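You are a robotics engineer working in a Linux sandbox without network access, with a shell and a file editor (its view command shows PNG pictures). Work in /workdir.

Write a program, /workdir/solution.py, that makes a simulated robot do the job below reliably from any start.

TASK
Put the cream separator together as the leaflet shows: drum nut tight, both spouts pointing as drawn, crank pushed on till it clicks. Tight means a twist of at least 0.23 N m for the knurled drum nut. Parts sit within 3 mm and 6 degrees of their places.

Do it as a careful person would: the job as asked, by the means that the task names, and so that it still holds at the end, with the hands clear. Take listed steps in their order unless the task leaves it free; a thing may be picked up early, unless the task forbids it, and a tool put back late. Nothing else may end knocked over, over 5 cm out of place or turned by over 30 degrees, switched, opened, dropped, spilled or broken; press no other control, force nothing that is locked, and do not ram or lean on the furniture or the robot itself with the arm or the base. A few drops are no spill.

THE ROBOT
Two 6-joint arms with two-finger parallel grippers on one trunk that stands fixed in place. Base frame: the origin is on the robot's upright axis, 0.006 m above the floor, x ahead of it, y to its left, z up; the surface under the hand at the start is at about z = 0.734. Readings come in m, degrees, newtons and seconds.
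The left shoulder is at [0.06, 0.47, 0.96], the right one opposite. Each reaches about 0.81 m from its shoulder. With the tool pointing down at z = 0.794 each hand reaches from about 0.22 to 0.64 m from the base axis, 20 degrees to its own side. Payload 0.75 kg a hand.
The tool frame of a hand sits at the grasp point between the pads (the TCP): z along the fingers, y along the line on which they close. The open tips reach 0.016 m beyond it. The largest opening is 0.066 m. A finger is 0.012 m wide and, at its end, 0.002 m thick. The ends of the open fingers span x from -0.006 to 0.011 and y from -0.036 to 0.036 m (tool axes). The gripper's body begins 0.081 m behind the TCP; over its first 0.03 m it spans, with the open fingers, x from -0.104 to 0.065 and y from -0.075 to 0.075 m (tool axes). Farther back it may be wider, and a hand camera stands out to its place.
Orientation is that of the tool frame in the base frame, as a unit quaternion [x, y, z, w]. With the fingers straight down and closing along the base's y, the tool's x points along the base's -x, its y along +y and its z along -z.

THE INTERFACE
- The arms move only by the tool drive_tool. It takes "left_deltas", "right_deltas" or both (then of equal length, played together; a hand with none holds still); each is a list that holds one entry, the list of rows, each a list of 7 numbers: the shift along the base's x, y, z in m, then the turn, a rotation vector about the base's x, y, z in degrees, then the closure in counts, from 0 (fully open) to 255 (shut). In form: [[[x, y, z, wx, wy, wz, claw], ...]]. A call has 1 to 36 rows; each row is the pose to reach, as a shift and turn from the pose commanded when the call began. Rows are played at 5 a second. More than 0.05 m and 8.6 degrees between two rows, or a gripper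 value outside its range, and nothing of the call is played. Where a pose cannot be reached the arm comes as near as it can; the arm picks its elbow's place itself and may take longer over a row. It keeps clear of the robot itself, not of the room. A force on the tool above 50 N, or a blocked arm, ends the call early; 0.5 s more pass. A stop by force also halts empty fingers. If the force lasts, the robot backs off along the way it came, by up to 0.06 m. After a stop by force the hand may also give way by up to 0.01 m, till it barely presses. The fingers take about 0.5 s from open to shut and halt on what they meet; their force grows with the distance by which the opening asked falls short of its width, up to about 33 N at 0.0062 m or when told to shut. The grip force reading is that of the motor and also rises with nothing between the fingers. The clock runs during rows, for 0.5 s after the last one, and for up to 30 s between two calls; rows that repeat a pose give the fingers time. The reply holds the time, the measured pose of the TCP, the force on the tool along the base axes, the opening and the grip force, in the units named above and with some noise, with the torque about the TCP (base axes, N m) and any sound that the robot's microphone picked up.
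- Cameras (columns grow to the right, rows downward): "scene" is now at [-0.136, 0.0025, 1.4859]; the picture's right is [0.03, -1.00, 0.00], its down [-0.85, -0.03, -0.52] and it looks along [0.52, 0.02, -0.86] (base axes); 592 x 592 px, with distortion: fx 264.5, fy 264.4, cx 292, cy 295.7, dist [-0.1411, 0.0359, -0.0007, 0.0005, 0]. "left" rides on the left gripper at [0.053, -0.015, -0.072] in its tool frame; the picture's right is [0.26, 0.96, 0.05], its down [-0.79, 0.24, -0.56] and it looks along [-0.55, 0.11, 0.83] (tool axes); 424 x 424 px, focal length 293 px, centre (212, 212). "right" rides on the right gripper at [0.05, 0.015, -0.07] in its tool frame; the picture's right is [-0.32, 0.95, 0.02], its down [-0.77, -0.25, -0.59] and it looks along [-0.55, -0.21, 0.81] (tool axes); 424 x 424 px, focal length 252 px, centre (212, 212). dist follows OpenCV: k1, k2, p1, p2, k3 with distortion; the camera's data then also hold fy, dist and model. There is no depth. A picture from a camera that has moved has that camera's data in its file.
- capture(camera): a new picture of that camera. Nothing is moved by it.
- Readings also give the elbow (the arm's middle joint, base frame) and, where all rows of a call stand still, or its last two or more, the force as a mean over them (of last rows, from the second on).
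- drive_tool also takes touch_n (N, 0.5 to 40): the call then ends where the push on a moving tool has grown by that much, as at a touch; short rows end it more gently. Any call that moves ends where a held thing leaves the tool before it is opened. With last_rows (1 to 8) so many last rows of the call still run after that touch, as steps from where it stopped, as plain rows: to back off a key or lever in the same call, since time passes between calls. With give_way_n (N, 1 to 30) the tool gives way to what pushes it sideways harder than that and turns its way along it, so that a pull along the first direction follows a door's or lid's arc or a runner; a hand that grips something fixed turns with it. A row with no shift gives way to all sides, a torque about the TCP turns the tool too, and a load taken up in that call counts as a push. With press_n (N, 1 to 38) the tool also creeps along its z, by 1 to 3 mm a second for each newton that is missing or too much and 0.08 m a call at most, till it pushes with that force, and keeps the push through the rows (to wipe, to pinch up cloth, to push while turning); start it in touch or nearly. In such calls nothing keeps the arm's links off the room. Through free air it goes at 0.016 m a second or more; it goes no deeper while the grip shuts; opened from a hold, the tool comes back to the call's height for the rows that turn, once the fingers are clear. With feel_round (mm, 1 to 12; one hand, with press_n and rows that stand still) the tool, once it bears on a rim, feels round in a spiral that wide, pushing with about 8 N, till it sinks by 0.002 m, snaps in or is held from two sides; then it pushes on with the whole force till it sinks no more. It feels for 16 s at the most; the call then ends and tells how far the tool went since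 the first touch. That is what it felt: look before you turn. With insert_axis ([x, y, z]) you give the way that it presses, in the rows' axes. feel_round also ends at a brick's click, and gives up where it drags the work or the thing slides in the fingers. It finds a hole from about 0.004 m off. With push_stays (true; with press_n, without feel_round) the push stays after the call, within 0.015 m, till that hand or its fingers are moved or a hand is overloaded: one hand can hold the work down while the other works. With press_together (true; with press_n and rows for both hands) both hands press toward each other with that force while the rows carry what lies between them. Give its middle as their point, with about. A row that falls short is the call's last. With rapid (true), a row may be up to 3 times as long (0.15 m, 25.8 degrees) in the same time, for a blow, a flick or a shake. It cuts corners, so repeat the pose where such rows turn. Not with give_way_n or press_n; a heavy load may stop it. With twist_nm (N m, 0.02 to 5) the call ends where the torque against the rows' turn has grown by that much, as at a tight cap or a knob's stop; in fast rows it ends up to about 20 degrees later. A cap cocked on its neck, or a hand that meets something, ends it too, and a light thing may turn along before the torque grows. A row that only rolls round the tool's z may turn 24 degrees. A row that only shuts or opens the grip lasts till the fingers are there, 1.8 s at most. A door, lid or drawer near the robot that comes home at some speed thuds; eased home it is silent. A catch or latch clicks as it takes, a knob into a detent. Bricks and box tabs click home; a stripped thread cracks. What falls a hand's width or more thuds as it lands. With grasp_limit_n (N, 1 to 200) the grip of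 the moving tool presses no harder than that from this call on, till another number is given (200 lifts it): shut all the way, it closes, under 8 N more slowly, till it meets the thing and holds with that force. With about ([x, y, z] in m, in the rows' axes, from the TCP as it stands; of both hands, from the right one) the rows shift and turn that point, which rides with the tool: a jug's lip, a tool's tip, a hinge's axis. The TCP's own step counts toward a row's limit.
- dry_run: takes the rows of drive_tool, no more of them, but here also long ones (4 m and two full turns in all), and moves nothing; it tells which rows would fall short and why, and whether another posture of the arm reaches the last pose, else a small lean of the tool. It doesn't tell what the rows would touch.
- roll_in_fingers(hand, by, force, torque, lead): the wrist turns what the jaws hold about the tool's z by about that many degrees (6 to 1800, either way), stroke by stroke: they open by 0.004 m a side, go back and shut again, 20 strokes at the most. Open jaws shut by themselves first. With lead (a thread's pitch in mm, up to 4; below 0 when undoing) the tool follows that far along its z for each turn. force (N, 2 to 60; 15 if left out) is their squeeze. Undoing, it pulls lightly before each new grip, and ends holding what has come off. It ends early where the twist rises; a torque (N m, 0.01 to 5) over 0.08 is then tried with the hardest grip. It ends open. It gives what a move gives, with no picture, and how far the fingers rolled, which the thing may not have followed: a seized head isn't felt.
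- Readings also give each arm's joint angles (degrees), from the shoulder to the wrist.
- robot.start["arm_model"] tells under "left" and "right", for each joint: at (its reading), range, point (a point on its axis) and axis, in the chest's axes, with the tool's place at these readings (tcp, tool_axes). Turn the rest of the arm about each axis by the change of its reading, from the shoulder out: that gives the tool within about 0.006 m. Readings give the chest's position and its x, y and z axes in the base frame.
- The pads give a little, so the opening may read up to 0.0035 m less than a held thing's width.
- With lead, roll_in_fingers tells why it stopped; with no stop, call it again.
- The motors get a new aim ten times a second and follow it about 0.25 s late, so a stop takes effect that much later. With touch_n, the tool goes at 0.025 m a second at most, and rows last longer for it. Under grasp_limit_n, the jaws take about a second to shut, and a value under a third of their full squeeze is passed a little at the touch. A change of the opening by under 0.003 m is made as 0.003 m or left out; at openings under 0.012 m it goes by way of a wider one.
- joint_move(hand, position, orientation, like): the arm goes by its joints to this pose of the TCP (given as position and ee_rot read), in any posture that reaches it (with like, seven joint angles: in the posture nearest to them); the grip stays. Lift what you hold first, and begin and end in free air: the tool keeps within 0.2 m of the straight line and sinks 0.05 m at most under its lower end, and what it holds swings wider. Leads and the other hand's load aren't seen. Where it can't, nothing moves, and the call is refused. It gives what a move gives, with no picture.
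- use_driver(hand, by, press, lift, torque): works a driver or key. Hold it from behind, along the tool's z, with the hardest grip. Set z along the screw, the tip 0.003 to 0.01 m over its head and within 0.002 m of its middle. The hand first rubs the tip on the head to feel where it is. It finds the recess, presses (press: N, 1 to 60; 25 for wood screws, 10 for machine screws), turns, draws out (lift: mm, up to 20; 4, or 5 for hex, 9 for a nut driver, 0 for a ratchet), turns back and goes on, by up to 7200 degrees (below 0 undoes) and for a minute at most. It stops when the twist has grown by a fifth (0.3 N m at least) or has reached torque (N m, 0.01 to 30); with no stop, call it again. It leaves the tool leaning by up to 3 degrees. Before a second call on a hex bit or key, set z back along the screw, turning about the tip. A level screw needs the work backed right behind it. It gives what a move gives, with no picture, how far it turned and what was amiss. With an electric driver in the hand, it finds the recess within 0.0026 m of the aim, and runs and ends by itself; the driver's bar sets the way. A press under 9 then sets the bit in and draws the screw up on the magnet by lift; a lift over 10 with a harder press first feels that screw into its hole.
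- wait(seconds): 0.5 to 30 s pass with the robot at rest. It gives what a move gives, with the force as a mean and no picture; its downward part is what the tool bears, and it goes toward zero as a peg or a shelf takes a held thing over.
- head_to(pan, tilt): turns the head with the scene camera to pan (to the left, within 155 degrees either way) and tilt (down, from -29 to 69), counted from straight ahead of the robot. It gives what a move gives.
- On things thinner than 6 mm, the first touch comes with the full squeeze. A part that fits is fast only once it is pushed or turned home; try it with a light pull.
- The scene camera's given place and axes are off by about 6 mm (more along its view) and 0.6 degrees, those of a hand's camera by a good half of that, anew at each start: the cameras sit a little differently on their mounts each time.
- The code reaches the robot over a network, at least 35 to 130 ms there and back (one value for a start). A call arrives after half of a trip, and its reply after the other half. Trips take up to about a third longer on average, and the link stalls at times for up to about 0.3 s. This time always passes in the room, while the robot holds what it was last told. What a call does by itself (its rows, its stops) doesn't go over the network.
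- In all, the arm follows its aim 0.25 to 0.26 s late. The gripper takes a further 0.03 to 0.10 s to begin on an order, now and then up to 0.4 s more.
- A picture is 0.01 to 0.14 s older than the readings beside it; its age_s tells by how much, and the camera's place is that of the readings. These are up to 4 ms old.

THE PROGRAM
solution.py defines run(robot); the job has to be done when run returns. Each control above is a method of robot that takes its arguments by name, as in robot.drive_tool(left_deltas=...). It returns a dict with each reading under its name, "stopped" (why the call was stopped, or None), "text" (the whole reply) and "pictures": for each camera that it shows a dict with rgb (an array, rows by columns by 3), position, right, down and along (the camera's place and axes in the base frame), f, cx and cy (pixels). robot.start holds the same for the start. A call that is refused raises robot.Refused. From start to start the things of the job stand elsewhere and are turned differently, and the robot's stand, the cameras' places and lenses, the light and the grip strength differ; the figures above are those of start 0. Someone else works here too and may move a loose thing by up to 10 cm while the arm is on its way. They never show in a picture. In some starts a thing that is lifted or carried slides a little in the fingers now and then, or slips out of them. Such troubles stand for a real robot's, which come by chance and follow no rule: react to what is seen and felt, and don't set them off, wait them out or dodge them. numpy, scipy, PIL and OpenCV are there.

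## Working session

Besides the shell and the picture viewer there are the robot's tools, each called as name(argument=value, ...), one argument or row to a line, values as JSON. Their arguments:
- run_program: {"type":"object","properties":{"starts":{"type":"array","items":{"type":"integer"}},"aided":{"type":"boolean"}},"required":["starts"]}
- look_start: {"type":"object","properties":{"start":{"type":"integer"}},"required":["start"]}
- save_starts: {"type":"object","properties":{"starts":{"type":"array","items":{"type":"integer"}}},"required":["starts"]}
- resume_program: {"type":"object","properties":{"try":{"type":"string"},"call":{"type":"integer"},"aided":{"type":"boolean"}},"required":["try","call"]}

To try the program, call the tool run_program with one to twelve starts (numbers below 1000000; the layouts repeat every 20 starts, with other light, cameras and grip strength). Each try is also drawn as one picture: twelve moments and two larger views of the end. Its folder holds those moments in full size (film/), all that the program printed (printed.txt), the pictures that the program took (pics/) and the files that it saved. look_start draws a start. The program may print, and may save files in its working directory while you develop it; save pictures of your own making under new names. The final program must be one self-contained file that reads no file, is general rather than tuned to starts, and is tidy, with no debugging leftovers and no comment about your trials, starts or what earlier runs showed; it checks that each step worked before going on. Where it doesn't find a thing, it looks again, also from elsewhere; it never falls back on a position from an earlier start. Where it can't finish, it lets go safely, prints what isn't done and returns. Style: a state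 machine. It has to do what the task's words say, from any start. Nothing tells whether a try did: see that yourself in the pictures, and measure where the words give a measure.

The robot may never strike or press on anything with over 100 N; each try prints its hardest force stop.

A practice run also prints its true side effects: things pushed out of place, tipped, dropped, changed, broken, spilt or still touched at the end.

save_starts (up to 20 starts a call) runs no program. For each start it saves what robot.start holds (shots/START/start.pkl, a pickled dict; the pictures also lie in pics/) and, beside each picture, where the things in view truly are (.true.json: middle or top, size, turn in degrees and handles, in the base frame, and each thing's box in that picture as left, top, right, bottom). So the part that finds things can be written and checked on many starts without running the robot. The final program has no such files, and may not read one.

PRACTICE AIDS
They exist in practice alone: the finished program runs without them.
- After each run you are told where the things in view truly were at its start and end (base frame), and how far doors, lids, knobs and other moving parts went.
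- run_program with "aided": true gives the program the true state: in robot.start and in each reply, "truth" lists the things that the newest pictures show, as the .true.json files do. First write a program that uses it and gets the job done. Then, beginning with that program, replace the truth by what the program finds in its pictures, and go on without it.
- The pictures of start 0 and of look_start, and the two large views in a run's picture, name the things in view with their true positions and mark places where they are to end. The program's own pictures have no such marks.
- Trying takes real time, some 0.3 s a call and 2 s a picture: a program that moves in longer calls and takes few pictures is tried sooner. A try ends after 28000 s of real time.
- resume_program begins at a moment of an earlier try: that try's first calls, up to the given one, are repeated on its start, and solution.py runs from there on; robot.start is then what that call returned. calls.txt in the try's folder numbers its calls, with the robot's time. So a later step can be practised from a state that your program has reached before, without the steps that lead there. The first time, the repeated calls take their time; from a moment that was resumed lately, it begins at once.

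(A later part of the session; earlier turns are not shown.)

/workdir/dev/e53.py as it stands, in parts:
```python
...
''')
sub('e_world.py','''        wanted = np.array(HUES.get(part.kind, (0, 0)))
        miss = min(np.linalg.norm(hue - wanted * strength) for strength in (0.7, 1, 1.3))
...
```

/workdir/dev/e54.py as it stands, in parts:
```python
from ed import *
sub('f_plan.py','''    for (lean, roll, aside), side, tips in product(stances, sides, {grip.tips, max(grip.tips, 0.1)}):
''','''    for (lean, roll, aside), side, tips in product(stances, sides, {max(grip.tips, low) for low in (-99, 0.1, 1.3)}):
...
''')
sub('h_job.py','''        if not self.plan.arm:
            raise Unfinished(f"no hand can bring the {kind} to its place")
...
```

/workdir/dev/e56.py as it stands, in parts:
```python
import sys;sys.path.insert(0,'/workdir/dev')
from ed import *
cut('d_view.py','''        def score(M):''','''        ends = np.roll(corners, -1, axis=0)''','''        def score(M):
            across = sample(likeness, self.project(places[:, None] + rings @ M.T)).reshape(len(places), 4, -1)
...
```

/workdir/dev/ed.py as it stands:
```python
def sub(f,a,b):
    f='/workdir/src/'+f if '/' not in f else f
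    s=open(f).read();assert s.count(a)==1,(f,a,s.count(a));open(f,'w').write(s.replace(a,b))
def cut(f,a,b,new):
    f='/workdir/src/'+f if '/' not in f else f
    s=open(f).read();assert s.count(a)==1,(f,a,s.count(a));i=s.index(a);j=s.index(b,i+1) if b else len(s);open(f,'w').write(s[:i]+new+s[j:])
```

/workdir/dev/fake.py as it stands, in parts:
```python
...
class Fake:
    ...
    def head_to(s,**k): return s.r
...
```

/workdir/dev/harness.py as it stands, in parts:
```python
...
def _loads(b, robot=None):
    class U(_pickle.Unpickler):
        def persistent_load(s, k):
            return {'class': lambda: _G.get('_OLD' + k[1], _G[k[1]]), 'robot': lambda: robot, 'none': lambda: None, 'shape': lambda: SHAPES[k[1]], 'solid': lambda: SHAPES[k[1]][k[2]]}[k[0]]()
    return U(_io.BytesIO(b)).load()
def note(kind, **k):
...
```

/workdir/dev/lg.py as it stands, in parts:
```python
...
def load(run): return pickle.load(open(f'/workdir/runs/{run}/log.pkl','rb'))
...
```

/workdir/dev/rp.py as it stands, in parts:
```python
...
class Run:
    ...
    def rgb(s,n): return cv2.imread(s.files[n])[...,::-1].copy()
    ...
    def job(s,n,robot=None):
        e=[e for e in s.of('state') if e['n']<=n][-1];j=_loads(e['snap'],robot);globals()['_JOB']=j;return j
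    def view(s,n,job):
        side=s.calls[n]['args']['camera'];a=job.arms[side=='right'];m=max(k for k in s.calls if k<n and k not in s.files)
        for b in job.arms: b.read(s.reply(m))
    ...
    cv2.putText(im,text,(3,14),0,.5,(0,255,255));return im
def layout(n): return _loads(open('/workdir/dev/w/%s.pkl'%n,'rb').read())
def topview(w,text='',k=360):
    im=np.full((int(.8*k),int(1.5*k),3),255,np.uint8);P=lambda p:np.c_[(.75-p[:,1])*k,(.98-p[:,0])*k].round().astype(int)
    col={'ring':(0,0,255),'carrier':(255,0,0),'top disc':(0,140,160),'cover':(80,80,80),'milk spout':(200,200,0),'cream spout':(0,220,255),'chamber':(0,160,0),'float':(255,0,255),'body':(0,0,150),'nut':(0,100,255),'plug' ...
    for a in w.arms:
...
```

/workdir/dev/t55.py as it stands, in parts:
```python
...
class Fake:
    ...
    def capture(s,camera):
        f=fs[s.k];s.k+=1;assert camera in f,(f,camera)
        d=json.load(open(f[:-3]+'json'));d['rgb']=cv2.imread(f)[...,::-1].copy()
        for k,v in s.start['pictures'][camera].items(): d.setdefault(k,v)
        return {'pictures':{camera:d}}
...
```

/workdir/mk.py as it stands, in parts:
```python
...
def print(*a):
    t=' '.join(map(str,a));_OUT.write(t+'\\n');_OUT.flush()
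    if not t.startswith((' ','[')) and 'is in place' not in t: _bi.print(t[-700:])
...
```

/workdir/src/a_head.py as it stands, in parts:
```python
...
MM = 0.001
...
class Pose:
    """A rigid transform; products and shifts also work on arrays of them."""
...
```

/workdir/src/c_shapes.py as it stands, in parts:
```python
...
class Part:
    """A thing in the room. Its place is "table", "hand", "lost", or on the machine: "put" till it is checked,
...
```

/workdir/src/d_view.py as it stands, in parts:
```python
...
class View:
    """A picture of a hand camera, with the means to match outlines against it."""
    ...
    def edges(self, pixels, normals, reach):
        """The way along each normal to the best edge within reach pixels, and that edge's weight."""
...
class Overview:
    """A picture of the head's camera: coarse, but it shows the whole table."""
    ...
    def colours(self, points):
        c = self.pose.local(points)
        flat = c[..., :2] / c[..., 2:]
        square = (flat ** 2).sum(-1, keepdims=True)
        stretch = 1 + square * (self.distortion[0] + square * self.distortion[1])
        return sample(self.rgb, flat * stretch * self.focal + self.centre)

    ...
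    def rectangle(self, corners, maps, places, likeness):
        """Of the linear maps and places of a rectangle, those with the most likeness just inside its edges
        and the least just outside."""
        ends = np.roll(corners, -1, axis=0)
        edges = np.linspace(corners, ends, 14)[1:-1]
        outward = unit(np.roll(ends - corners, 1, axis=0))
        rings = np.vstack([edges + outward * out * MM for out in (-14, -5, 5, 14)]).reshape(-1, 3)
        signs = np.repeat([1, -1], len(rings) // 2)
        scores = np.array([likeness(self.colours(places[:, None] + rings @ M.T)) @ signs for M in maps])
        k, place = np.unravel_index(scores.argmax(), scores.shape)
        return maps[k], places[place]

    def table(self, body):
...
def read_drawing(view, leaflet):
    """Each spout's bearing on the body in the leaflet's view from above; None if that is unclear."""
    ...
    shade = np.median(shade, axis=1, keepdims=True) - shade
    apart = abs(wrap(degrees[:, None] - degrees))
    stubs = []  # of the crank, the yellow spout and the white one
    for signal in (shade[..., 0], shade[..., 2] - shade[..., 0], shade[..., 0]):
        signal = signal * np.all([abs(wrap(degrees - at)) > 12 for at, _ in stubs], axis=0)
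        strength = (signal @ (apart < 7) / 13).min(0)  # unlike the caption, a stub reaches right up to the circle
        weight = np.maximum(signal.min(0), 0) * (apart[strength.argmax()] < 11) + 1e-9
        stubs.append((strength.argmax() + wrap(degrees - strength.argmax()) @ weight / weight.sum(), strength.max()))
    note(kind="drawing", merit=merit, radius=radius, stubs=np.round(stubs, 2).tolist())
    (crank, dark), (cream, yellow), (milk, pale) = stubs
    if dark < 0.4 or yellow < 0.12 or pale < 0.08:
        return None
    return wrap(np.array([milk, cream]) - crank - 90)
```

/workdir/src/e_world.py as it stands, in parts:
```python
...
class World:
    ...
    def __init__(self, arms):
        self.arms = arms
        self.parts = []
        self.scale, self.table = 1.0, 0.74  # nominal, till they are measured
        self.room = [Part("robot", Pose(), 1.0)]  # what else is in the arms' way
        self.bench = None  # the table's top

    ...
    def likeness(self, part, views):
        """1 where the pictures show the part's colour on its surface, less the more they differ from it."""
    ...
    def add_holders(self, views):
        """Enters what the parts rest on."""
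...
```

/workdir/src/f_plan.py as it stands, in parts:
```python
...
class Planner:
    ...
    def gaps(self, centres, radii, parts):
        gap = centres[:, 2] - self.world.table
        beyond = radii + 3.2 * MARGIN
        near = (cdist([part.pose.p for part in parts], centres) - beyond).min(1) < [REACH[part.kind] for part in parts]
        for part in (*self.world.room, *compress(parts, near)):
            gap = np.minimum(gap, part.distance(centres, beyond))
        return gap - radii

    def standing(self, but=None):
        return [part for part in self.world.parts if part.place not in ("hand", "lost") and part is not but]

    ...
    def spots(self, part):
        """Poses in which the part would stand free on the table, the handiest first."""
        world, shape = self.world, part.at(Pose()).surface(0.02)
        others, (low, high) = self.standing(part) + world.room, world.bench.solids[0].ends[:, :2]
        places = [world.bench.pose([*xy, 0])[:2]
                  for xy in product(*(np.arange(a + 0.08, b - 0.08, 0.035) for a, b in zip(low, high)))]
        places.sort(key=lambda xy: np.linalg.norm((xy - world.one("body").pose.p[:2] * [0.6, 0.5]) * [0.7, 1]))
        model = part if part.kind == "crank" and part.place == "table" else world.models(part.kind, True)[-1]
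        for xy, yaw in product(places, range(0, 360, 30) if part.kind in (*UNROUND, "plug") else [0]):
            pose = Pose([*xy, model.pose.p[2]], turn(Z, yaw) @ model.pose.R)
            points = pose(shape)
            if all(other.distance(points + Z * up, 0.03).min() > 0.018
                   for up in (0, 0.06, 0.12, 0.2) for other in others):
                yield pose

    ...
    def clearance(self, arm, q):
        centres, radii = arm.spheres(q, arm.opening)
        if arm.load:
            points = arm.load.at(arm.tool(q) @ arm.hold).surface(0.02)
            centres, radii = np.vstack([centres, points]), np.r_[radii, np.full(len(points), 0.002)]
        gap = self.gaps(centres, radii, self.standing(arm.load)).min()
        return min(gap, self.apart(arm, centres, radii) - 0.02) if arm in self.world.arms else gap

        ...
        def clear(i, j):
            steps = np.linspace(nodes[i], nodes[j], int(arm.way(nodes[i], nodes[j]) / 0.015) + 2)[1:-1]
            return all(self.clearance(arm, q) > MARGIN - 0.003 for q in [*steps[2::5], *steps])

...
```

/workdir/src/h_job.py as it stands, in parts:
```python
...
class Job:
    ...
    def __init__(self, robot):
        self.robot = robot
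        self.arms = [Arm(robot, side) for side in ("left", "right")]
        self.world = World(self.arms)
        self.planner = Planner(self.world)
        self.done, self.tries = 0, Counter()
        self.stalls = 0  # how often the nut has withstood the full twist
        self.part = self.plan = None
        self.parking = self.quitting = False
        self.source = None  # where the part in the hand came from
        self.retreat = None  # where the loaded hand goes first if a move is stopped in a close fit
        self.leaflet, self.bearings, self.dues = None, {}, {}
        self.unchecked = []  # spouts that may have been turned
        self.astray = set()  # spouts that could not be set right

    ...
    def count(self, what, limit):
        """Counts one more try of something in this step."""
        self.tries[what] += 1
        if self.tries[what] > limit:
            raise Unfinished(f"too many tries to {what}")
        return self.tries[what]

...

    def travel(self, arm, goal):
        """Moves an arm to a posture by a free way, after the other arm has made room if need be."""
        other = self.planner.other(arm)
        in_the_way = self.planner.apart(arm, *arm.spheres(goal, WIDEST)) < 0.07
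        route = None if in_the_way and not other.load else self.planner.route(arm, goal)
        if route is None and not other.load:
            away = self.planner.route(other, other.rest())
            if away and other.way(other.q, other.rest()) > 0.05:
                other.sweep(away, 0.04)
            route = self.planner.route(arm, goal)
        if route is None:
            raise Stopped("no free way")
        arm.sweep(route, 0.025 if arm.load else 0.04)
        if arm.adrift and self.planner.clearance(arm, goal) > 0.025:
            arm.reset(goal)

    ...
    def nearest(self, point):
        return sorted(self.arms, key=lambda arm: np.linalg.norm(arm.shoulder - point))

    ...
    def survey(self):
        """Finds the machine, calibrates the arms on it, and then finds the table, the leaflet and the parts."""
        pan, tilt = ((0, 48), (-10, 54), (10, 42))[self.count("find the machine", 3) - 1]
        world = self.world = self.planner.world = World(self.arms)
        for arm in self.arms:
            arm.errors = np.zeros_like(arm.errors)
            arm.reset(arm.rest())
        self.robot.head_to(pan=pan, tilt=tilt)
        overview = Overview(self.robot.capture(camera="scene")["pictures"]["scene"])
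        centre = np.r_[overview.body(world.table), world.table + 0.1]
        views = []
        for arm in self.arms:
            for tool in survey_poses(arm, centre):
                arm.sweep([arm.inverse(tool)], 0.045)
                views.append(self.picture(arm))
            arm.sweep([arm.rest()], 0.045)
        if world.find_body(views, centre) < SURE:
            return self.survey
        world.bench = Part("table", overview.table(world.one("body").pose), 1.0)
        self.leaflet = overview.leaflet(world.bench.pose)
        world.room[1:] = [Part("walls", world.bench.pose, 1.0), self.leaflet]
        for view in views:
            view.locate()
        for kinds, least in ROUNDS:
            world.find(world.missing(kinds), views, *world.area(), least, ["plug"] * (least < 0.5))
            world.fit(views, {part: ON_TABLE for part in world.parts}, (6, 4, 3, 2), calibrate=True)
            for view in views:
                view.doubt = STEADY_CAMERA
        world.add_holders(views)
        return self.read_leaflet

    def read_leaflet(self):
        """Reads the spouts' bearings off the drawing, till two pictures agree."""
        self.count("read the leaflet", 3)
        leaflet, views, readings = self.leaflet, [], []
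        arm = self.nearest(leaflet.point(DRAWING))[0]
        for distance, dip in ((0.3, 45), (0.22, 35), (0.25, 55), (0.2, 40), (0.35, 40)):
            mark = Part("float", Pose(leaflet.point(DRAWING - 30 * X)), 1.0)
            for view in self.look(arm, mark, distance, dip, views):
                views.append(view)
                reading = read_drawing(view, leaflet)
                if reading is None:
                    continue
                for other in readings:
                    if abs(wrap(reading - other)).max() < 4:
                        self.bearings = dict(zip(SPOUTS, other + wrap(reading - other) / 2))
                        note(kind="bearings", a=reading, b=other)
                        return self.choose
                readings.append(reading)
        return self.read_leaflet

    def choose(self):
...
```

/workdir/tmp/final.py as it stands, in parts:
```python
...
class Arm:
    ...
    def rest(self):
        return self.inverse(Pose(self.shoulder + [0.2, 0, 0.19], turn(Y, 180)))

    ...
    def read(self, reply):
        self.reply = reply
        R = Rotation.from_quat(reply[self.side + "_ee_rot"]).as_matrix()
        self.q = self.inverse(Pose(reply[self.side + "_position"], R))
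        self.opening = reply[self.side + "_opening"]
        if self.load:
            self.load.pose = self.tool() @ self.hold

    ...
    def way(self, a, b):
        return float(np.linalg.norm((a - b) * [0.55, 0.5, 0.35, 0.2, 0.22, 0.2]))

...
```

```bash
cd /workdir && cat > dev/e55.py <<'E'
import sys;sys.path.insert(0,'/workdir/dev')
from ed import *
sub('d_view.py','''        """Of the linear maps and places of a rectangle, those with the most likeness just inside its edges
        and the least just outside."""
''','''        """Of the linear maps and places of a rectangle, those at which the likeness drops all along its edges."""
        def score(M):
            across = likeness(self.colours(places[:, None] + rings @ M.T)).reshape(len(places), 4, -1)
            return np.clip([0.5, 0.5, -0.5, -0.5] @ across, -0.35, 0.35).sum(1)

''')
sub('d_view.py','''        signs = np.repeat([1, -1], len(rings) // 2)
        scores = np.array([likeness(self.colours(places[:, None] + rings @ M.T)) @ signs for M in maps])
''','''        scores = np.array([score(M) for M in maps])
''')
sub('d_view.py','''        k, place = np.unravel_index(scores.argmax(), scores.shape)
''','''        k, place = np.unravel_index(scores.argmax(), scores.shape)
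        note(kind="rect", at=places[place].round(3).tolist(), best=round(scores.max() / 16.8, 2))
''')
sub('h_job.py','''        """Finds the machine, calibrates the arms on it, and then finds the table, the leaflet and the parts."""
        pan, tilt = ((0, 48), (-10, 54), (10, 42))[self.count("find the machine", 3) - 1]
''','''        """Finds the machine, calibrates the arms on it, and then finds the table and the parts."""
        attempt = self.count("find the machine", 3)
''')
sub('h_job.py','''        self.robot.head_to(pan=pan, tilt=tilt)
        overview = Overview(self.robot.capture(camera="scene")["pictures"]["scene"])
''','''        overview = self.overview(attempt)
''')
sub('h_job.py','''    def travel(self, arm, goal):
''','''    def overview(self, attempt):
        pan, tilt = ((0, 48), (10, 42), (-10, 54))[attempt - 1]
        self.robot.head_to(pan=pan, tilt=tilt)
        return Overview(self.robot.capture(camera="scene")["pictures"]["scene"])

    def travel(self, arm, goal):
''')
sub('h_job.py','''        self.leaflet = overview.leaflet(world.bench.pose)
        world.room[1:] = [Part("walls", world.bench.pose, 1.0), self.leaflet]
''','''        world.room["walls"] = Part("walls", world.bench.pose, 1.0)
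''')
sub('h_job.py','''        world.add_holders(views)
        return self.read_leaflet

''','''        world.add_holders(views)
        return self.find_leaflet

    def find_leaflet(self):
        """Finds the leaflet with the head's camera. The nearer arm swings out of its sight if there is room."""
        attempt, table = self.count("read the leaflet", 3), self.world.bench.pose
        for arm, swing in zip(self.nearest(table.p), (45, 0)):
            aside = arm.rest() + np.radians([swing * arm.sign, 0, 0, 0, 0, 0])
            q = aside if self.planner.clearance(arm, aside) > 0.1 else arm.rest()
            if arm.way(arm.q, q) > 0.03:
                self.travel(arm, q)
        self.world.room["leaflet"] = self.overview(attempt).leaflet(table)
        return self.read_leaflet

''')
sub('h_job.py','''        self.count("read the leaflet", 3)
        leaflet, views, readings = self.leaflet, [], []
''','''        leaflet, views, readings = self.world.room["leaflet"], [], []
''')
sub('h_job.py','''                readings.append(reading)
        return self.read_leaflet
''','''                readings.append(reading)
        return self.find_leaflet
''')
sub('h_job.py','''self.leaflet, self.bearings, self.dues = None, {}, {}''','''self.bearings, self.dues = {}, {}''')
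sub('e_world.py','''self.room = [Part("robot", Pose(), 1.0)]''','''self.room = {"robot": Part("robot", Pose(), 1.0)}''')
sub('f_plan.py','''(*self.world.room, *compress''','''(*self.world.room.values(), *compress''')
sub('f_plan.py','''self.standing(part) + world.room,''','''[*self.standing(part), *world.room.values()],''')
E
python dev/e55.py; grep -n "leaflet" src/*.py; sed -n 196,214p src/f_plan.py; sed -n 290,680p src/h_job.py
```

```text
src/a_head.py:6:    at first        survey > read_leaflet > choose
src/c_shapes.py:159:    "leaflet": [Box((0, -199, 3), (2, 199, 292))],
src/d_view.py:203:    def leaflet(self, table):
src/d_view.py:204:        """The leaflet on the table: a sheet that is brighter than what is round it."""
src/d_view.py:205:        (_, right, bottom), (_, left, top) = SHAPES["leaflet"][0].ends
src/d_view.py:212:        return Part("leaflet", Pose(place, M / scale), scale)
src/d_view.py:215:DRAWING = (0, -131, 41)  # on the leaflet, in mm: the middle of the machine as drawn from above
src/d_view.py:218:def read_drawing(view, leaflet):
src/d_view.py:219:    """Each spout's bearing on the body in the leaflet's view from above; None if that is unclear."""
src/d_view.py:221:    points = leaflet.point(np.dstack([0 * up, -right, up]) + DRAWING)
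src/h_job.py:254:        return self.find_leaflet
src/h_job.py:256:    def find_leaflet(self):
src/h_job.py:257:        """Finds the leaflet with the head's camera. The nearer arm swings out of its sight if there is room."""
src/h_job.py:258:        attempt, table = self.count("read the leaflet", 3), self.world.bench.pose
src/h_job.py:264:        self.world.room["leaflet"] = self.overview(attempt).leaflet(table)
src/h_job.py:265:        return self.read_leaflet
src/h_job.py:267:    def read_leaflet(self):
src/h_job.py:269:        leaflet, views, readings = self.world.room["leaflet"], [], []
src/h_job.py:270:        arm = self.nearest(leaflet.point(DRAWING))[0]
src/h_job.py:272:            mark = Part("float", Pose(leaflet.point(DRAWING - 30 * X)), 1.0)
src/h_job.py:275:                reading = read_drawing(view, leaflet)
src/h_job.py:284:        return self.find_leaflet
src/h_job.py:586:            return self.choose if self.bearings else self.read_leaflet if self.leaflet else self.survey
        self.world = world

    def other(self, arm):
        return self.world.arms[arm is self.world.arms[0]]

    def gaps(self, centres, radii, parts):
        gap = centres[:, 2] - self.world.table
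        beyond = radii + 3.2 * MARGIN
        near = (cdist([part.pose.p for part in parts], centres) - beyond).min(1) < [REACH[part.kind] for part in parts]
        for part in (*self.world.room.values(), *compress(parts, near)):
            gap = np.minimum(gap, part.distance(centres, beyond))
        return gap - radii

    def standing(self, but=None):
        return [part for part in self.world.parts if part.place not in ("hand", "lost") and part is not but]

    def crowding(self, arm, postures, opening, parts):
        """What it costs to come near things in these postures; infinite where something would be touched."""
        cost = 0.0
        if self.done == len(STEPS) or self.quitting:
            return self.finish
        kind, planner = STEPS[self.done], self.planner
        attempt = self.count("place the " + kind, 16)
        parts = [part for part in self.world.parts if part.kind == kind and part.place != "machine"]
        parts = [part for part in parts if part.place == "askew"] or sorted(parts, key=lambda part: part.pose.p[0])
        if self.world.missing(STEPS)[kind] or self.world.missing(STEPS) and not self.done and attempt == 1:
            return self.search
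        for part in self.world.parts:
            for_later = part.place == "table" and part.kind != kind and part.kind in STEPS[self.done:]
            if for_later and self.due(part) <= self.done:
                self.part = part
                return self.set_aside
        self.plan, self.part = Plan(np.inf), parts[0]
        seats = self.seats(self.done, planner)
        berths = {part: (planner.berths(part, [resting(part.pose)]), planner.berths(part, seats)) for part in parts}
        for part in parts:
            plan = transfer(*berths[part], self.plan.cost - 0.5)
            if plan.arm:
                self.plan, self.part = plan, part
        sources, goals = berths[self.part]
        self.parking = False
        if self.plan.cost > 5:
            detour = planner.relay(self.part, sources, planner, goals, self.plan.cost - 2)
            if detour.arm:
                self.plan, self.parking = detour, True
        note(kind="plan", plan=self.plan)
        if self.plan.arm:
            return self.approach
        self.count(f"find a way for the {kind}", 2)
        return self.search

    def set_aside(self):
        """Plans to bring a later step's part to a spot where it will still be within reach."""
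        part, step = self.part, STEPS.index(self.part.kind)
        later = self.foresee(step)
        sources, goals = self.planner.berths(part, [resting(part.pose)]), later.berths(part, self.seats(step, later))
        plan = self.planner.relay(part, sources, later, goals)
        note(kind="plan", plan=plan)
        if not plan.arm:
            self.dues[part] = step
            return self.choose
        self.plan, self.parking = plan, True
        return self.approach

    def approach(self):
        """Brings the hand before the part and checks that it is still there."""
        arm, part, world = self.arm, self.part, self.world
        if arm.claw:
            arm.fingers(WIDEST)
        self.travel(arm, arm.joints((part.pose @ self.plan.hold).shifted(self.plan.side * APPROACH)))
        if part.place == "askew":
            return self.grasp
        views, was = [self.picture(arm)], part.pose
        sigma = doubt((5, 5, 1.5), (0, 0, 4 * (part.kind in UNROUND or was.axis[2] < 0.5)))
        least = SURE if self.tries["find the " + STEPS[self.done]] > 2 else 0.45
        if world.track(part, views, sigma, world.scatter(part, views, Pose(was.p), sigma)) < least:
            part.pose, part.place = was, "lost"
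            return self.search
        return self.grasp if np.linalg.norm(part.pose.p - was.p) < 0.008 else self.choose

    def grasp(self):
        """Takes hold of the part; the opening of the fingers tells whether they have it."""
        arm, part, hold = self.arm, self.part, self.plan.hold
        tool = part.pose @ hold
        self.advance(tool)
        self.pinch()
        del self.tries["find the " + STEPS[self.done]]
        self.source = resting(part.pose, self.world.table + 0.2 * MM)
        if part.place == "askew":
            self.source = self.seats(self.done, self.planner)[0]._replace(pose=part.pose)
        arm.load, arm.hold, part.place = part, arm.tool().inv() @ part.pose, "hand"
        arm.hold.p[1] = hold.inv().p[1]
        self.retreat = tool.shifted(self.source.out * self.source.rise)
        return self.press if self.plugged() else self.lift

    def lift(self):
        """Draws the part straight out of where it is."""
        self.arm.line(self.retreat, 0.006, False)
        if np.linalg.norm(self.arm.tool().p - self.retreat.p) > 0.018:
            raise Stopped(f"the {self.part.kind} doesn't come free")
        self.retreat = None
        return self.carry

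    def carry(self):
        """Brings the part before its goal."""
        arm = self.arm
        self.travel(arm, arm.joints(self.goal.pose.shifted(self.goal.out * self.goal.rise) @ self.plan.hold))
        return self.align

    def align(self):
        """Measures with both cameras how the part lies in the fingers now."""
        arm, part = self.arm, self.part
        gap, sides = part.at(part.pose.shifted(-Z * 0.04 * self.goal.out[2])), []
        for _ in range(0 if self.parking else 2 if part.kind == "tank" else 1):  # the tank fills its own hand's picture
            sides += self.look(self.planner.other(arm), gap, 0.25, 30, sides)
        self.inspect([self.picture(arm)] + sides)
        return self.lower

    def lower(self):
        """Moves the part in, in short corrected steps; where it catches, it is lifted and aligned anew."""
        arm, part, goal = self.arm, self.part, self.goal
        to_push = 0 if self.parking else PUSH_FITS.get(part.kind, 0) * MM
        drop = max(0.5 * MM, to_push, goal.floor - self.upright(0)(PAD)[:, 2].min())
        entry, hover = max(goal.entry, drop - 3 * MM), self.upright(goal.rise)
        self.retreat = hover if arm.reaches(arm.joints(hover)) else arm.tool()
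        if goal.rise - entry > 0.035 and not self.parking:
            for height in np.linspace(goal.rise - 0.008, entry + 0.016, 4):
                arm.settle(self.upright(height), -goal.out, 3 * MM)
            self.inspect([self.picture(arm), self.picture(self.planner.other(arm))])
        for height, within in ((18, 4), (12, 3), (7, 2), (3, 0.7)):
            if self.height > entry + (height - 2) * MM or height < 15:
                arm.settle(self.upright(entry + height * MM), -goal.out, within * MM)
        if part.kind == "nut" and not self.parking:
            return self.engage
        heights = [entry - depth * MM for depth in (2, 7, 17, 32, 47, 62, 77) if entry - depth * MM > drop + 2 * MM]
        for height in heights + [drop] * bool(drop < entry + 2 * MM):
            if not arm.settle(self.upright(height), -goal.out, 1.5 * MM, 0.005):
                break
        if self.height > max(drop + 3 * MM, entry - 5 * MM) and not self.parking:
            return self.retry
        return self.press if part.kind in PUSH_FITS and not self.parking else self.release

    def press(self):
        """Pushes the part home step by step, harder where it doesn't move, and steers the hand to keep it straight."""
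        arm, force, aside, yielded = self.arm, 4, np.zeros(3), []
        for _ in range(60):
            before = self.height
            arm.push(self.upright(before - 0.5 * MM).shifted(aside), -self.goal.out * force)
            note(kind="press", force=round(force), at=self.world.one("body").local(self.part.pose.p) / MM, off=(arm.tool().p - self.upright(self.height).p) / MM, turn=round(arm.tool().angle(self.upright(0)), 1))
            yielded += [force] * bool(before - self.height > MM)
            bottomed = self.height < (3.5 if force > max(yielded, default=np.inf) + 1 else 0.3) * MM
            home = arm.reply.get("heard") if self.part.kind == "crank" else bottomed
            miss = self.upright(self.height).p - arm.tool().p
            slid_off = not yielded and not self.plugged() and np.linalg.norm(miss) > 4 * MM
            aside += 0.6 * miss
            force = max(2, force + np.clip(3 - 1.2 * (before - self.height) / MM, -5, 3))
            if home or slid_off or force > 46 or np.linalg.norm(arm.reply[arm.side + "_force"]) > 46:
                break
        arm.relax()
        return self.release if home or self.plugged() else self.retry

    def retry(self):
        """Draws the part back for another try. After several, it is put back on the table to be gripped afresh."""
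        if self.count(f"fit the {self.part.kind}", 11) % 4 == 0 and not self.source.entry:
            self.plan, self.parking = self.plan._replace(goal=self.source), True
        return self.lift if self.retreat else self.carry

    def release(self):
        """Opens the fingers and gets the hand clear."""
        self.let_go("table" if self.parking else "put", self.goal.pose)
        return self.choose if self.parking else self.verify

    def verify(self):
        """Measures how the part sits on the machine, with further pictures where it seems amiss."""
        part, world, seat, out = self.part, self.world, self.goal.pose, self.goal.out
        views = [self.picture(arm) for arm in self.arms]
        for arm in (None, self.planner.other(self.arm), self.arm):
            part.pose = seat
            views += self.look(arm, part, 0.22, 35, views) if arm else []
            world.fit(views, {}, (6, 4, 3), world.machine())
            spins = {"crank": (4, 60, 4), **dict.fromkeys(SPOUTS, 4)}.get(part.kind, (4, 4, 0))
            guesses = world.scatter(part, views, seat, doubt(4, spins))
            guesses += [seat.shifted(out * height) for height in np.arange(5 * MM, self.goal.entry, 5 * MM)]
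            merit = world.track(part, views, doubt(5, 8), guesses, world.machine(),
                                lambda pose: (pose.p - seat.p) @ out > -2 * MM)
            off = seat.inv() @ part.pose
            turned = off.angle(Pose()) if part.kind in SPOUTS else angle(off.R @ seat.R.T @ out, seat.R.T @ out)
            perched = part.kind in (*SPOUTS, "chamber", "tank") and angle(off.axis, Z) > 1.6
            away = np.linalg.norm(part.middle - part.at(seat).middle)
            good, fair = away < 2.2 * MM and turned < 3.5 and not perched, away < 3 * MM and turned < 6
            if fair and not good and arm is self.arm:  # that will do where no hand could set it better
                good = effort(self.planner.berths(part, [resting(part.pose)])) == np.inf
            if merit > SURE and good:
                print(f"The {part.kind} is in place, within {away / MM:.1f} mm and {turned:.1f} degrees.")
                part.place = "machine"
                self.done += 1
                self.tries.clear()
                self.unchecked = [*SPOUTS] if self.done > STEPS.index("tank") else []
                return self.choose
        part.place = "lost" if merit < SURE else "thread" if part.kind == "nut" else "askew"
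        return self.tighten if part.place == "thread" else self.choose

    def check_spout(self):
        """Measures where a spout points, since the work on the later parts may have turned it."""
        world, kind = self.world, self.unchecked[0]
        spout, seat = world.one(kind), self.seats(STEPS.index(kind), self.planner)[0]
        was, views = spout.pose, [self.picture(arm) for arm in self.arms]
        near, far = self.nearest(pipe(spout).middle)
        self.astray.add(kind)
        for arm in (None, near, far):
            views = self.look(arm, pipe(spout), 0.25, 30) if arm else views
            world.fit(views, {}, (6, 4, 3), world.machine())
            if world.swing(spout, views, np.arange(-45, 45, 0.5), 0.8) > 0.4:
                off, attempts = spout.pose.angle(seat.pose), self.tries[f"turn the {kind}"]
                note(kind="bearing", what=kind, off=round(heading((seat.pose.inv() @ spout.pose).R[:, 0]), 1))
                plan = self.planner.fork(spout, seat) if off > 3.5 and attempts < 3 else Plan(np.inf)
                if plan.arm:
                    self.part, self.plan = spout, plan
                    return self.turn_spout
                if off < 6:
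                    self.astray.remove(kind)
                break
            spout.pose = was
        del self.unchecked[0]
        return self.choose

    def turn_spout(self):
        """Takes the pipe loosely between the fingers, which cannot tilt the stack, and swings it round."""
        arm, spout, hold, seat = self.arm, self.part, self.plan.hold, self.goal.pose
        self.tries[f"turn the {spout.kind}"] += 1
        self.unchecked = [*SPOUTS]
        tool, wanted = spout.pose @ hold, heading((spout.pose.inv() @ seat).R[:, 0])
        self.travel(arm, arm.joints(backed(tool)))
        self.advance(tool)
        arm.fingers(girth(spout, hold) + 4 * MM)
        for by in np.linspace(0, wanted + np.sign(wanted), int(abs(wanted) / 5) + 2)[1:]:
            if not arm.settle(tool.turned(turn(Z, by), spout.pose.p), 0 * Z, 1.5 * MM, 0.003):
                raise Stopped(f"the {spout.kind} doesn't turn")
        self.let_go("machine", Pose(spout.pose.p, seat.R))
        return self.check_spout

    def engage(self):
        """Presses the nut lightly on the spindle while turning it, and feels by a pull whether the thread has taken."""
        arm, goal = self.arm, self.goal
        for depth in (0, 3, 6):
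            tool = self.upright(goal.entry - depth * MM)
            arm.line(tool, free=False)
            note(kind="miss", arm=arm, goal=tool)
        easy = [all(arm.strain(arm.joints(pose.turned(turn(Z, -by), goal.pose.p))) < 2.2
                    for pose in (tool, backed(tool))) for by in range(10, 70, 10)]
        if easy[0]:
            arm.twist(tool, goal.pose.p, 10 * (easy + [False]).index(False), 5, TWIST)
        height = self.height
        arm.push(self.upright(height + MM), Z * 4)
        note(kind="pull", at=height / MM, rose=(self.height - height) / MM)
        if self.height > height + 2 * MM:
            return self.retry
        arm.relax()
        self.let_go("thread", Pose(goal.pose.p + Z * height))
        return self.tighten

    def tighten(self):
        """Runs the nut down stroke by stroke, till it withstands the full twist, and again from a fresh grip."""
        nut, seat = self.part, self.goal.pose
        arm, stroke = self.planner.stroke(nut)
        if not arm:
            raise Unfinished("no hand can turn the nut")
        tool, span = nut.pose @ stroke[0], 10 * (len(stroke) - 1)
        self.plan, sinks = Plan(0, arm, stroke[0], self.goal, -tool.axis), THREAD_PITCH * MM * span / 360
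        self.travel(arm, arm.joints(backed(tool)))
        self.advance(tool)
        while True:
            self.count("tighten the nut", 5400 // span)
            self.pinch()
            nearly = nut.pose.p[2] - sinks < seat.p[2] + 1.5 * MM
            self.tries["turn the seated nut"] += span * nearly
            torque = np.interp(self.tries["turn the seated nut"], (1000, 1800), (TWIST, TIGHT))
            turned = arm.twist(nut.pose @ stroke[0], seat.p, span, 3 if nearly else 7, torque)
            note(kind="stroke", degrees=span, stopped=not turned, left=(nut.pose.p[2] - seat.p[2]) / MM, T=arm.reply[arm.side + "_ft_torque"][2])
            if not turned:
                break
            self.stalls *= nearly
            nut.pose.p[2] = max(seat.p[2], nut.pose.p[2] - sinks)
            arm.fingers(gape(nut, stroke[0]))
            arm.follow([arm.joints(nut.pose @ hold) for hold in stroke[-2::-1]])
            if not arm.settle(nut.pose @ stroke[0], 0 * Z, 1.5 * MM):
                raise Stopped("the fingers are held back")
        self.stalls += 1
        self.let_go("put" if self.stalls > 1 else "thread", nut.pose)
        return self.verify if self.stalls > 1 else self.tighten

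    def search(self):
        """Looks for what is missing: round where it was last seen, and by turns all over the table."""
        world, attempt = self.world, self.count("find the " + STEPS[self.done], 6)
        lost = [part for part in world.parts if part.place == "lost"]
        if lost and attempt % 2:
            mark, views = world.laid("tank", lost[0].pose.p), []
            near, far = self.nearest(mark.pose.p)
            for arm in (near, far, near):
                views += self.look(arm, mark, 0.34, 45 + 5 * attempt, views)
            world.parts.remove(lost[0])
            if not world.find([lost[0].kind], views, mark.pose.p[:2], (0.14, 0.14), 0.42):
                world.parts.append(lost[0])
            return self.choose
        views = []
        for y, x in product(np.linspace(-0.5, 0.5, 5), (-0.16, 0.02, 0.2)):
            mark = world.laid("tank", world.bench.pose([x, y, 0]))
            views += self.look(self.nearest(mark.pose.p)[0], mark, 0.34, 45 + 5 * attempt)
        world.renew(views, ROUNDS)
        return self.choose

    def recover(self):
        """After a stop: feels whether the part is still held, gets the hand clear and takes up the work again."""
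        self.count("get on after a stop", 10)
        if not (self.plan and self.arm):
            return self.choose if self.bearings else self.read_leaflet if self.leaflet else self.survey
        arm, part = self.arm, self.part
        if arm.load:
            arrived = not self.parking and np.linalg.norm(part.pose.p - self.goal.pose.p) < self.goal.entry + 3 * MM
            clicked = part.kind == "crank" and arrived and arm.reply.get("heard")
            arm.fingers(0)
            if clicked or self.plugged():
                self.let_go("put", part.pose)
            elif not self.holding():
                self.let_go("lost", part.pose)
            elif part.kind == "nut" and arrived:
                self.let_go("thread", Pose(self.goal.pose.p + Z * self.height))
            else:
                return self.retry
        elif self.planner.clearance(arm, arm.q) < 0.01:
            self.let_go({"table": "lost", "askew": "put"}.get(part.place, part.place), part.pose)
        return {"put": self.verify, "thread": self.tighten}.get(part.place, self.choose)

    def give_up(self):
        """Puts what is held back where it came from; failing that, straight down."""
        again, self.quitting = self.quitting, True
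        self.tries.clear()
        if not (self.plan and self.arm and self.arm.load):
            return self.report if again else self.finish
        if not again:
            self.plan, self.parking = self.plan._replace(goal=self.source), True
            return self.lift if self.retreat else self.carry
        above = self.part.surface()[:, 2].min() - self.world.table
        with suppress(Stopped, self.robot.Refused):
            self.arm.line(self.arm.tool().shifted(-Z * above), 0.004, touch_n=10)
        return self.release

    def finish(self):
        """Takes both hands away from the work."""
        for arm in self.arms:
            self.travel(arm, arm.rest())
        return self.report

    def report(self):
        """Tells what is not done, and ends the run."""
        left = [f"{n} x {kind}" for kind, n in Counter(STEPS[self.done:]).items()]
        left += [f"pointing the {kind}" for kind in self.astray]
        print("Not done: " + ", ".join(left) if left else "The separator is put together.")


def survey_poses(arm, body):
    """The tool's poses for a first look at this arm's half of the table and at the body, all well above the work."""
    side, bearing, lowest = arm.sign, heading(body - arm.shoulder), body[2] + 0.2

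    def towards(target, bearing, dip, distance, cant=0):
        tool = arm.gaze(target, bearing, dip, distance, cant)
        for _ in range(20):
            wrist = backed(tool, arm.links[2]).p - arm.shoulder
            tool = tool.shifted(-unit(wrist * [1, 1, 0]) * max(0, np.linalg.norm(wrist) - 0.585))
            tool = tool.turned(between(tool.R @ arm.mount.R @ SIGHT, target - tool(arm.mount.p)), tool(arm.mount.p))
        return tool.shifted(Z * max(0, lowest - tool.p[2]))

    def table(x, aside, swing, dip):
        target = np.array([x, body[1] + aside * side, body[2] - 0.09])
        return towards(target, heading(target - arm.shoulder) + swing * side, dip, 0.42)

    def level(swing, lean):
        R = turn(Z, bearing + swing * side)
        return Pose(body - R @ X * 0.21 + Z * 0.2, R @ turn(Y, 180 - lean))

    return [table(0.36, 0.48, 0, 68), table(0.62, 0.46, 0, 60), table(body[0] + 0.14, 0.2, 25, 60),
            towards(body, -105 * side, 50, 0.36), table(body[0] + 0.12, 0, -25, 65),
            towards(body, bearing - 15 * side, 45, 0.32, -30 * side), towards(body, bearing, 68, 0.32),
            towards(body, bearing + 15 * side, 45, 0.32, 30 * side), level(-18, 45), level(18, 30),
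            towards(body, 0, 52, 0.36), table(0.33, 0, -20, 75), table(0.35, 0.24, -90, 70)]


def run(robot):
    job = Job(robot)
    job.run(job.survey)
```

```bash
cd /workdir && diff <(cat old/src56/*.py) <(cat src/*.py); sed -n 1,24p src/a_head.py
```

```text
832,833c832,836
<         """Of the linear maps and places of a rectangle, those with the most likeness just inside its edges
<         and the least just outside."""
---
>         """Of the linear maps and places of a rectangle, those at which the likeness drops all along its edges."""
>         def score(M):
>             across = likeness(self.colours(places[:, None] + rings @ M.T)).reshape(len(places), 4, -1)
>             return np.clip([0.5, 0.5, -0.5, -0.5] @ across, -0.35, 0.35).sum(1)
> 
838,839c841
<         signs = np.repeat([1, -1], len(rings) // 2)
<         scores = np.array([likeness(self.colours(places[:, None] + rings @ M.T)) @ signs for M in maps])
---
>         scores = np.array([score(M) for M in maps])
840a843
>         note(kind="rect", at=places[place].round(3).tolist(), best=round(scores.max() / 16.8, 2))
928c931
<         self.room = [Part("robot", Pose(), 1.0)]  # what else is in the arms' way
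---
>         self.room = {"robot": Part("robot", Pose(), 1.0)}  # what else is in the arms' way
1477c1480
<         for part in (*self.world.room, *compress(parts, near)):
---
>         for part in (*self.world.room.values(), *compress(parts, near)):
1534c1537
<         others, (low, high) = self.standing(part) + world.room, world.bench.solids[0].ends[:, :2]
---
>         others, (low, high) = [*self.standing(part), *world.room.values()], world.bench.solids[0].ends[:, :2]
1705c1708
<         self.leaflet, self.bearings, self.dues = None, {}, {}
---
>         self.bearings, self.dues = {}, {}
1748a1752,1756
>     def overview(self, attempt):
>         pan, tilt = ((0, 48), (10, 42), (-10, 54))[attempt - 1]
>         self.robot.head_to(pan=pan, tilt=tilt)
>         return Overview(self.robot.capture(camera="scene")["pictures"]["scene"])
> 
1887,1888c1895,1896
<         """Finds the machine, calibrates the arms on it, and then finds the table, the leaflet and the parts."""
<         pan, tilt = ((0, 48), (-10, 54), (10, 42))[self.count("find the machine", 3) - 1]
---
>         """Finds the machine, calibrates the arms on it, and then finds the table and the parts."""
>         attempt = self.count("find the machine", 3)
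1893,1894c1901
<         self.robot.head_to(pan=pan, tilt=tilt)
<         overview = Overview(self.robot.capture(camera="scene")["pictures"]["scene"])
---
>         overview = self.overview(attempt)
1905,1906c1912
<         self.leaflet = overview.leaflet(world.bench.pose)
<         world.room[1:] = [Part("walls", world.bench.pose, 1.0), self.leaflet]
---
>         world.room["walls"] = Part("walls", world.bench.pose, 1.0)
1914a1921,1931
>         return self.find_leaflet
> 
>     def find_leaflet(self):
>         """Finds the leaflet with the head's camera. The nearer arm swings out of its sight if there is room."""
>         attempt, table = self.count("read the leaflet", 3), self.world.bench.pose
>         for arm, swing in zip(self.nearest(table.p), (45, 0)):
>             aside = arm.rest() + np.radians([swing * arm.sign, 0, 0, 0, 0, 0])
>             q = aside if self.planner.clearance(arm, aside) > 0.1 else arm.rest()
>             if arm.way(arm.q, q) > 0.03:
>                 self.travel(arm, q)
>         self.world.room["leaflet"] = self.overview(attempt).leaflet(table)
1919,1920c1936
<         self.count("read the leaflet", 3)
<         leaflet, views, readings = self.leaflet, [], []
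---
>         leaflet, views, readings = self.world.room["leaflet"], [], []
1935c1951
<         return self.read_leaflet
---
>         return self.find_leaflet
"""Puts a cream separator together with two arms, guided by the hand cameras.

Outline models of the parts are fitted to the pictures. That gives the parts' places, their size and the table's
height, and calibrates the arms. The work is a state machine, the class Job at the end of this file:

    at first        survey > read_leaflet > choose
    each part       choose > approach > grasp > lift > carry > align > lower > release > verify > choose
    the nut         lower > engage > tighten > verify
    plug and crank  lower > press > release
    where needed    choose > set_aside, search, or check_spout > turn_spout
    on trouble      retry or recover, and after too many tries give_up
    at last         finish > report
"""
from collections import Counter, namedtuple
from contextlib import suppress
from copy import copy
from functools import cached_property, lru_cache
from heapq import merge
from itertools import compress, product

import cv2
import numpy as np
from scipy.sparse.csgraph import dijkstra
from scipy.spatial.distance import cdist
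```

```bash
cd /workdir && cat > dev/e57.py <<'E'
import sys;sys.path.insert(0,'/workdir/dev')
from ed import *
sub('h_job.py','''self.read_leaflet if self.leaflet else self.survey''','''self.find_leaflet if self.world.bench else self.survey''')
sub('a_head.py','''survey > read_leaflet > choose''','''survey > find_leaflet > read_leaflet > choose''')
sub('/workdir/dev/rp.py','''globals()['_JOB']=j;return j''','''globals()['_JOB']=j
        if isinstance(j.world.room,list): j.world.room={p.kind:p for p in j.world.room}
        return j''')
sub('/workdir/dev/rp.py','''def layout(n): return _loads(open('/workdir/dev/w/%s.pkl'%n,'rb').read())''','''def layout(n):
    j=_loads(open('/workdir/dev/w/%s.pkl'%n,'rb').read());w=getattr(j,'world',j)
    if isinstance(w.room,list): w.room={p.kind:p for p in w.room}
    return j''')
sub('d_view.py','''note(kind="drawing", merit=merit, radius=radius,''','''note(kind="drawing", merit=round(float(merit), 2), radius=radius, at=(int(row), int(column)),''')
E
python dev/e57.py; cat > dev/t74.py <<'E'
"""reads the drawing in all logged leaflet views, with the leaflet's estimate shifted"""
import sys;sys.path.insert(0,'/workdir/dev')
from rp import *
import rp
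D=pickle.load(open('/workdir/dev/leaf.pkl','rb'))
N=[]
rp.note=lambda kind,**k:N.append(k)
shift=np.array([float(a) for a in sys.argv[2].split(',')])*MM
for o in D[int(sys.argv[1])::2]:
    L=Part('leaflet',Pose(o['old'][0]+shift,o['old'][1]),o['old'][2]);s='%2d %s'%(int(o['name'][4:])%20,o['name']);t=time.process_time()
    for d in o['views'][:5]:
        v=View.__new__(View);v.rgb=d['rgb'];v.size=np.array(v.rgb.shape[1::-1]);v.pose=Pose(d['p'],d['R']);v.focal=d['f'];v.centre=d['c'];v.free=d['free']
        v.tones = cv2.GaussianBlur(np.sqrt(v.rgb.astype(np.float32) / 255 + 0.02), (0, 0), 0.6)
        N.clear();r=read_drawing(v,L)
        s+=' | '+('%4d %4d'%tuple(r.round()) if r is not None else '   -    -')+(' m%2d r%2d %3d,%3d'%(N[0]['merit']*100,N[0]['radius'],*N[0]['at']) if N else '')
    print(s,'%.1f'%(time.process_time()-t),flush=True)
E
(python dev/t74.py 0 0,0,0 > tmp/l0.txt &  python dev/t74.py 1 0,0,0 > tmp/l1.txt; wait); cat tmp/l0.txt tmp/l1.txt | sort -n | tee tmp/base.txt
```

```text
 0 028:100 |   90  179 m81 r45 160,117 |   89  179 m84 r46 164,105 0.5
 0 037:200 |   90  179 m82 r46 160,193 |   90 -180 m85 r47 162,176 0.5
 0 047:220 |   90 -179 m80 r44 185,116 |   90  179 m83 r44 182,122 0.5
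 0 056:300 |   89  180 m82 r46 171,145 |   89  179 m85 r46 174,139 0.5
 1 037:201 |   90  179 m81 r46 169,123 |   90  180 m82 r47 172,135 0.5
 1 047:221 |   91 -180 m79 r44 174,157 |   89  179 m81 r45 174,160 0.5
 1 056:301 |   90 -180 m80 r45 171,128 |   89  179 m83 r46 173,134 0.5
 2 037:202 |   89  179 m79 r46 165,147 |   90  180 m84 r46 168,140 0.5
 2 047:222 |   90  180 m81 r44 195,136 |   90  180 m83 r43 192,147 0.5
 2 056:302 |   90  180 m75 r47 161,130 |   90  180 m80 r48 164,121 0.5
 3 037:203 |   89  179 m82 r42 198,151 |   90  180 m83 r40 193,132 0.5
 3 047:223 |   90  180 m82 r46 173,105 |   91  180 m84 r47 177, 97 0.5
 3 056:303 |   90  180 m77 r46 167,141 |   89  180 m82 r46 172,131 0.5
 4 029:204 |   91  180 m84 r47 160,169 |   90  180 m85 r47 164,159 0.5
 4 045:224 |   90  179 m79 r44 182,142 |   90 -179 m82 r43 181,143 0.5
 4 048:244 |   89  179 m79 r43 199,157 |   91  180 m82 r43 195,164 0.5
 5 037:205 |   90  179 m81 r47 149,157 |   90  179 m81 r50 154,185 0.5
 5 047:225 |   89  179 m76 r44 185,124 |   89  179 m79 r44 184,117 0.5
 5 056:305 |   89  179 m79 r46 159,140 |   89  179 m80 r47 162,154 0.5
 6 037:206 |   90 -180 m77 r47 159,143 |   89  179 m80 r49 164,159 0.5
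 6 047:226 |   89  180 m83 r57 147,160 |    -    - m47 r37 162,202 |    -    - |    -    - m52 r37 156,122 |   89  180 m78 r57 130,187 1.2
 6 056:306 |    -    - m49 r36 289,223 |    -    - |    -    - m54 r35 275,124 |    -    - m54 r47  81,130 |    -    - 1.2
 7 028:107 |   90 -180 m77 r45 168,175 |   90  180 m78 r46 171,182 0.5
 7 029:207 |   89  179 m87 r44 192,153 |   89  179 m86 r43 189,140 0.5
 7 045:227 |   91  179 m85 r46 174,118 |   89  179 m85 r47 176,123 0.5
 8 037:208 |   89  179 m84 r49 140,176 |   90  179 m84 r49 146,138 0.5
 8 047:228 |   89  179 m73 r44 170,144 |   90  180 m77 r44 172,144 0.5
 8 056:308 |   90  179 m77 r46 164,121 |   90  180 m79 r47 166,107 0.5
 9 037:209 |   89  179 m79 r44 189,136 |    -    - |   90 -180 m82 r44 189,142 0.7
 9 047:229 |   89  179 m81 r46 164,185 |   90  179 m81 r47 167,195 0.5
 9 056:309 |   89  179 m75 r43 196,137 |    -    - |   90  180 m77 r43 198,146 0.7
10 028:110 |   90 -180 m85 r46 165,152 |   89  179 m86 r46 167,161 |   88  179 m86 r46 159,143 0.7
10 029:210 |   90 -180 m85 r47 169,119 |   89  178 m85 r49 171,129 0.5
10 045:230 |   88  179 m79 r44 181,134 |    -    - |   89  179 m81 r44 182,137 0.7
11 028:111 |   90  179 m82 r44 164,161 |   89  179 m83 r45 166,169 0.5
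11 029:211 |   89  180 m81 r45 187,147 |    -    - |   89  179 m83 r45 186,151 0.7
11 045:231 |   88  179 m75 r45 173,132 |    -    - |   90  180 m77 r45 174,132 0.7
11 050:311 |   89  180 m79 r44 176,140 |   89  180 m81 r44 176,140 0.5
12 029:212 |   90  180 m84 r45 163,148 |   90 -180 m86 r46 169,138 0.5
12 045:232 |   89  180 m83 r47 168,134 |   90 -180 m85 r47 173,126 0.5
13 028:113 |   89  180 m80 r46 158,171 |   89  179 m80 r47 163,189 0.5
13 029:213 |   90  180 m77 r45 163,178 |   89  180 m80 r46 167,190 0.5
13 045:233 |   89  179 m75 r43 195,126 |   89  179 m79 r43 193,138 0.5
14 029:214 |   90  180 m75 r45 175,149 |   90  179 m77 r46 175,152 0.5
14 045:234 |   90 -179 m79 r47 157,182 |   90  180 m79 r49 163,203 0.5
15 028:115 |   88  179 m79 r44 179,155 |   90 -180 m80 r44 179,150 |   90  180 m79 r44 180,157 0.8
15 029:215 |   89  180 m81 r46 177,152 |   90  180 m80 r46 178,152 0.5
15 045:235 |   88  179 m79 r46 155,155 |   90  180 m84 r47 163,140 0.5
15 050:315 |   90  180 m76 r46 155,185 |   89  179 m81 r46 163,169 0.5
16 028:116 |   90  179 m82 r44 179,106 |    -    - |   89  179 m82 r45 179,105 0.7
16 029:216 |   90 -179 m83 r48 147,142 |   91  180 m85 r49 160,118 0.5
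16 045:236 |   88  180 m72 r44 191,110 |    -    - |   89  180 m74 r44 192,116 0.7
16 048:256 |   90  179 m84 r44 180,135 |    -    - |   89  179 m84 r45 180,134 0.7
17 028:117 |   91  180 m83 r45 170,171 |   89  179 m85 r45 170,169 |   90  179 m81 r45 169,171 0.7
17 037:217 |   90  179 m75 r46 163,168 |   90  180 m76 r46 167,161 0.5
17 047:237 |   88  179 m74 r47 155,195 |   89  180 m77 r48 161,185 0.5
17 056:317 |   90  180 m80 r45 170,146 |   90  179 m81 r45 172,143 0.5
18 028:118 |   90  180 m86 r47 157,163 |   90  180 m84 r50 162,183 |   89  179 m87 r47 156,152 0.7
18 037:218 |   88  180 m83 r46 156,161 |   90  180 m83 r48 161,179 0.5
18 047:238 |   91 -180 m81 r46 171,156 |   90  179 m81 r47 173,163 0.5
18 056:318 |   90  180 m72 r45 181,145 |    -    - |   90 -180 m75 r45 180,143 0.7
19 028:119 |    -    - |   89 -180 m75 r41 188,144 |   89  179 m70 r42 197,129 0.7
19 029:219 |   90  179 m84 r46 162,149 |   90  180 m85 r47 165,144 0.5
19 045:239 |   89  179 m84 r46 166,150 |   89  179 m87 r46 169,146 0.5
```

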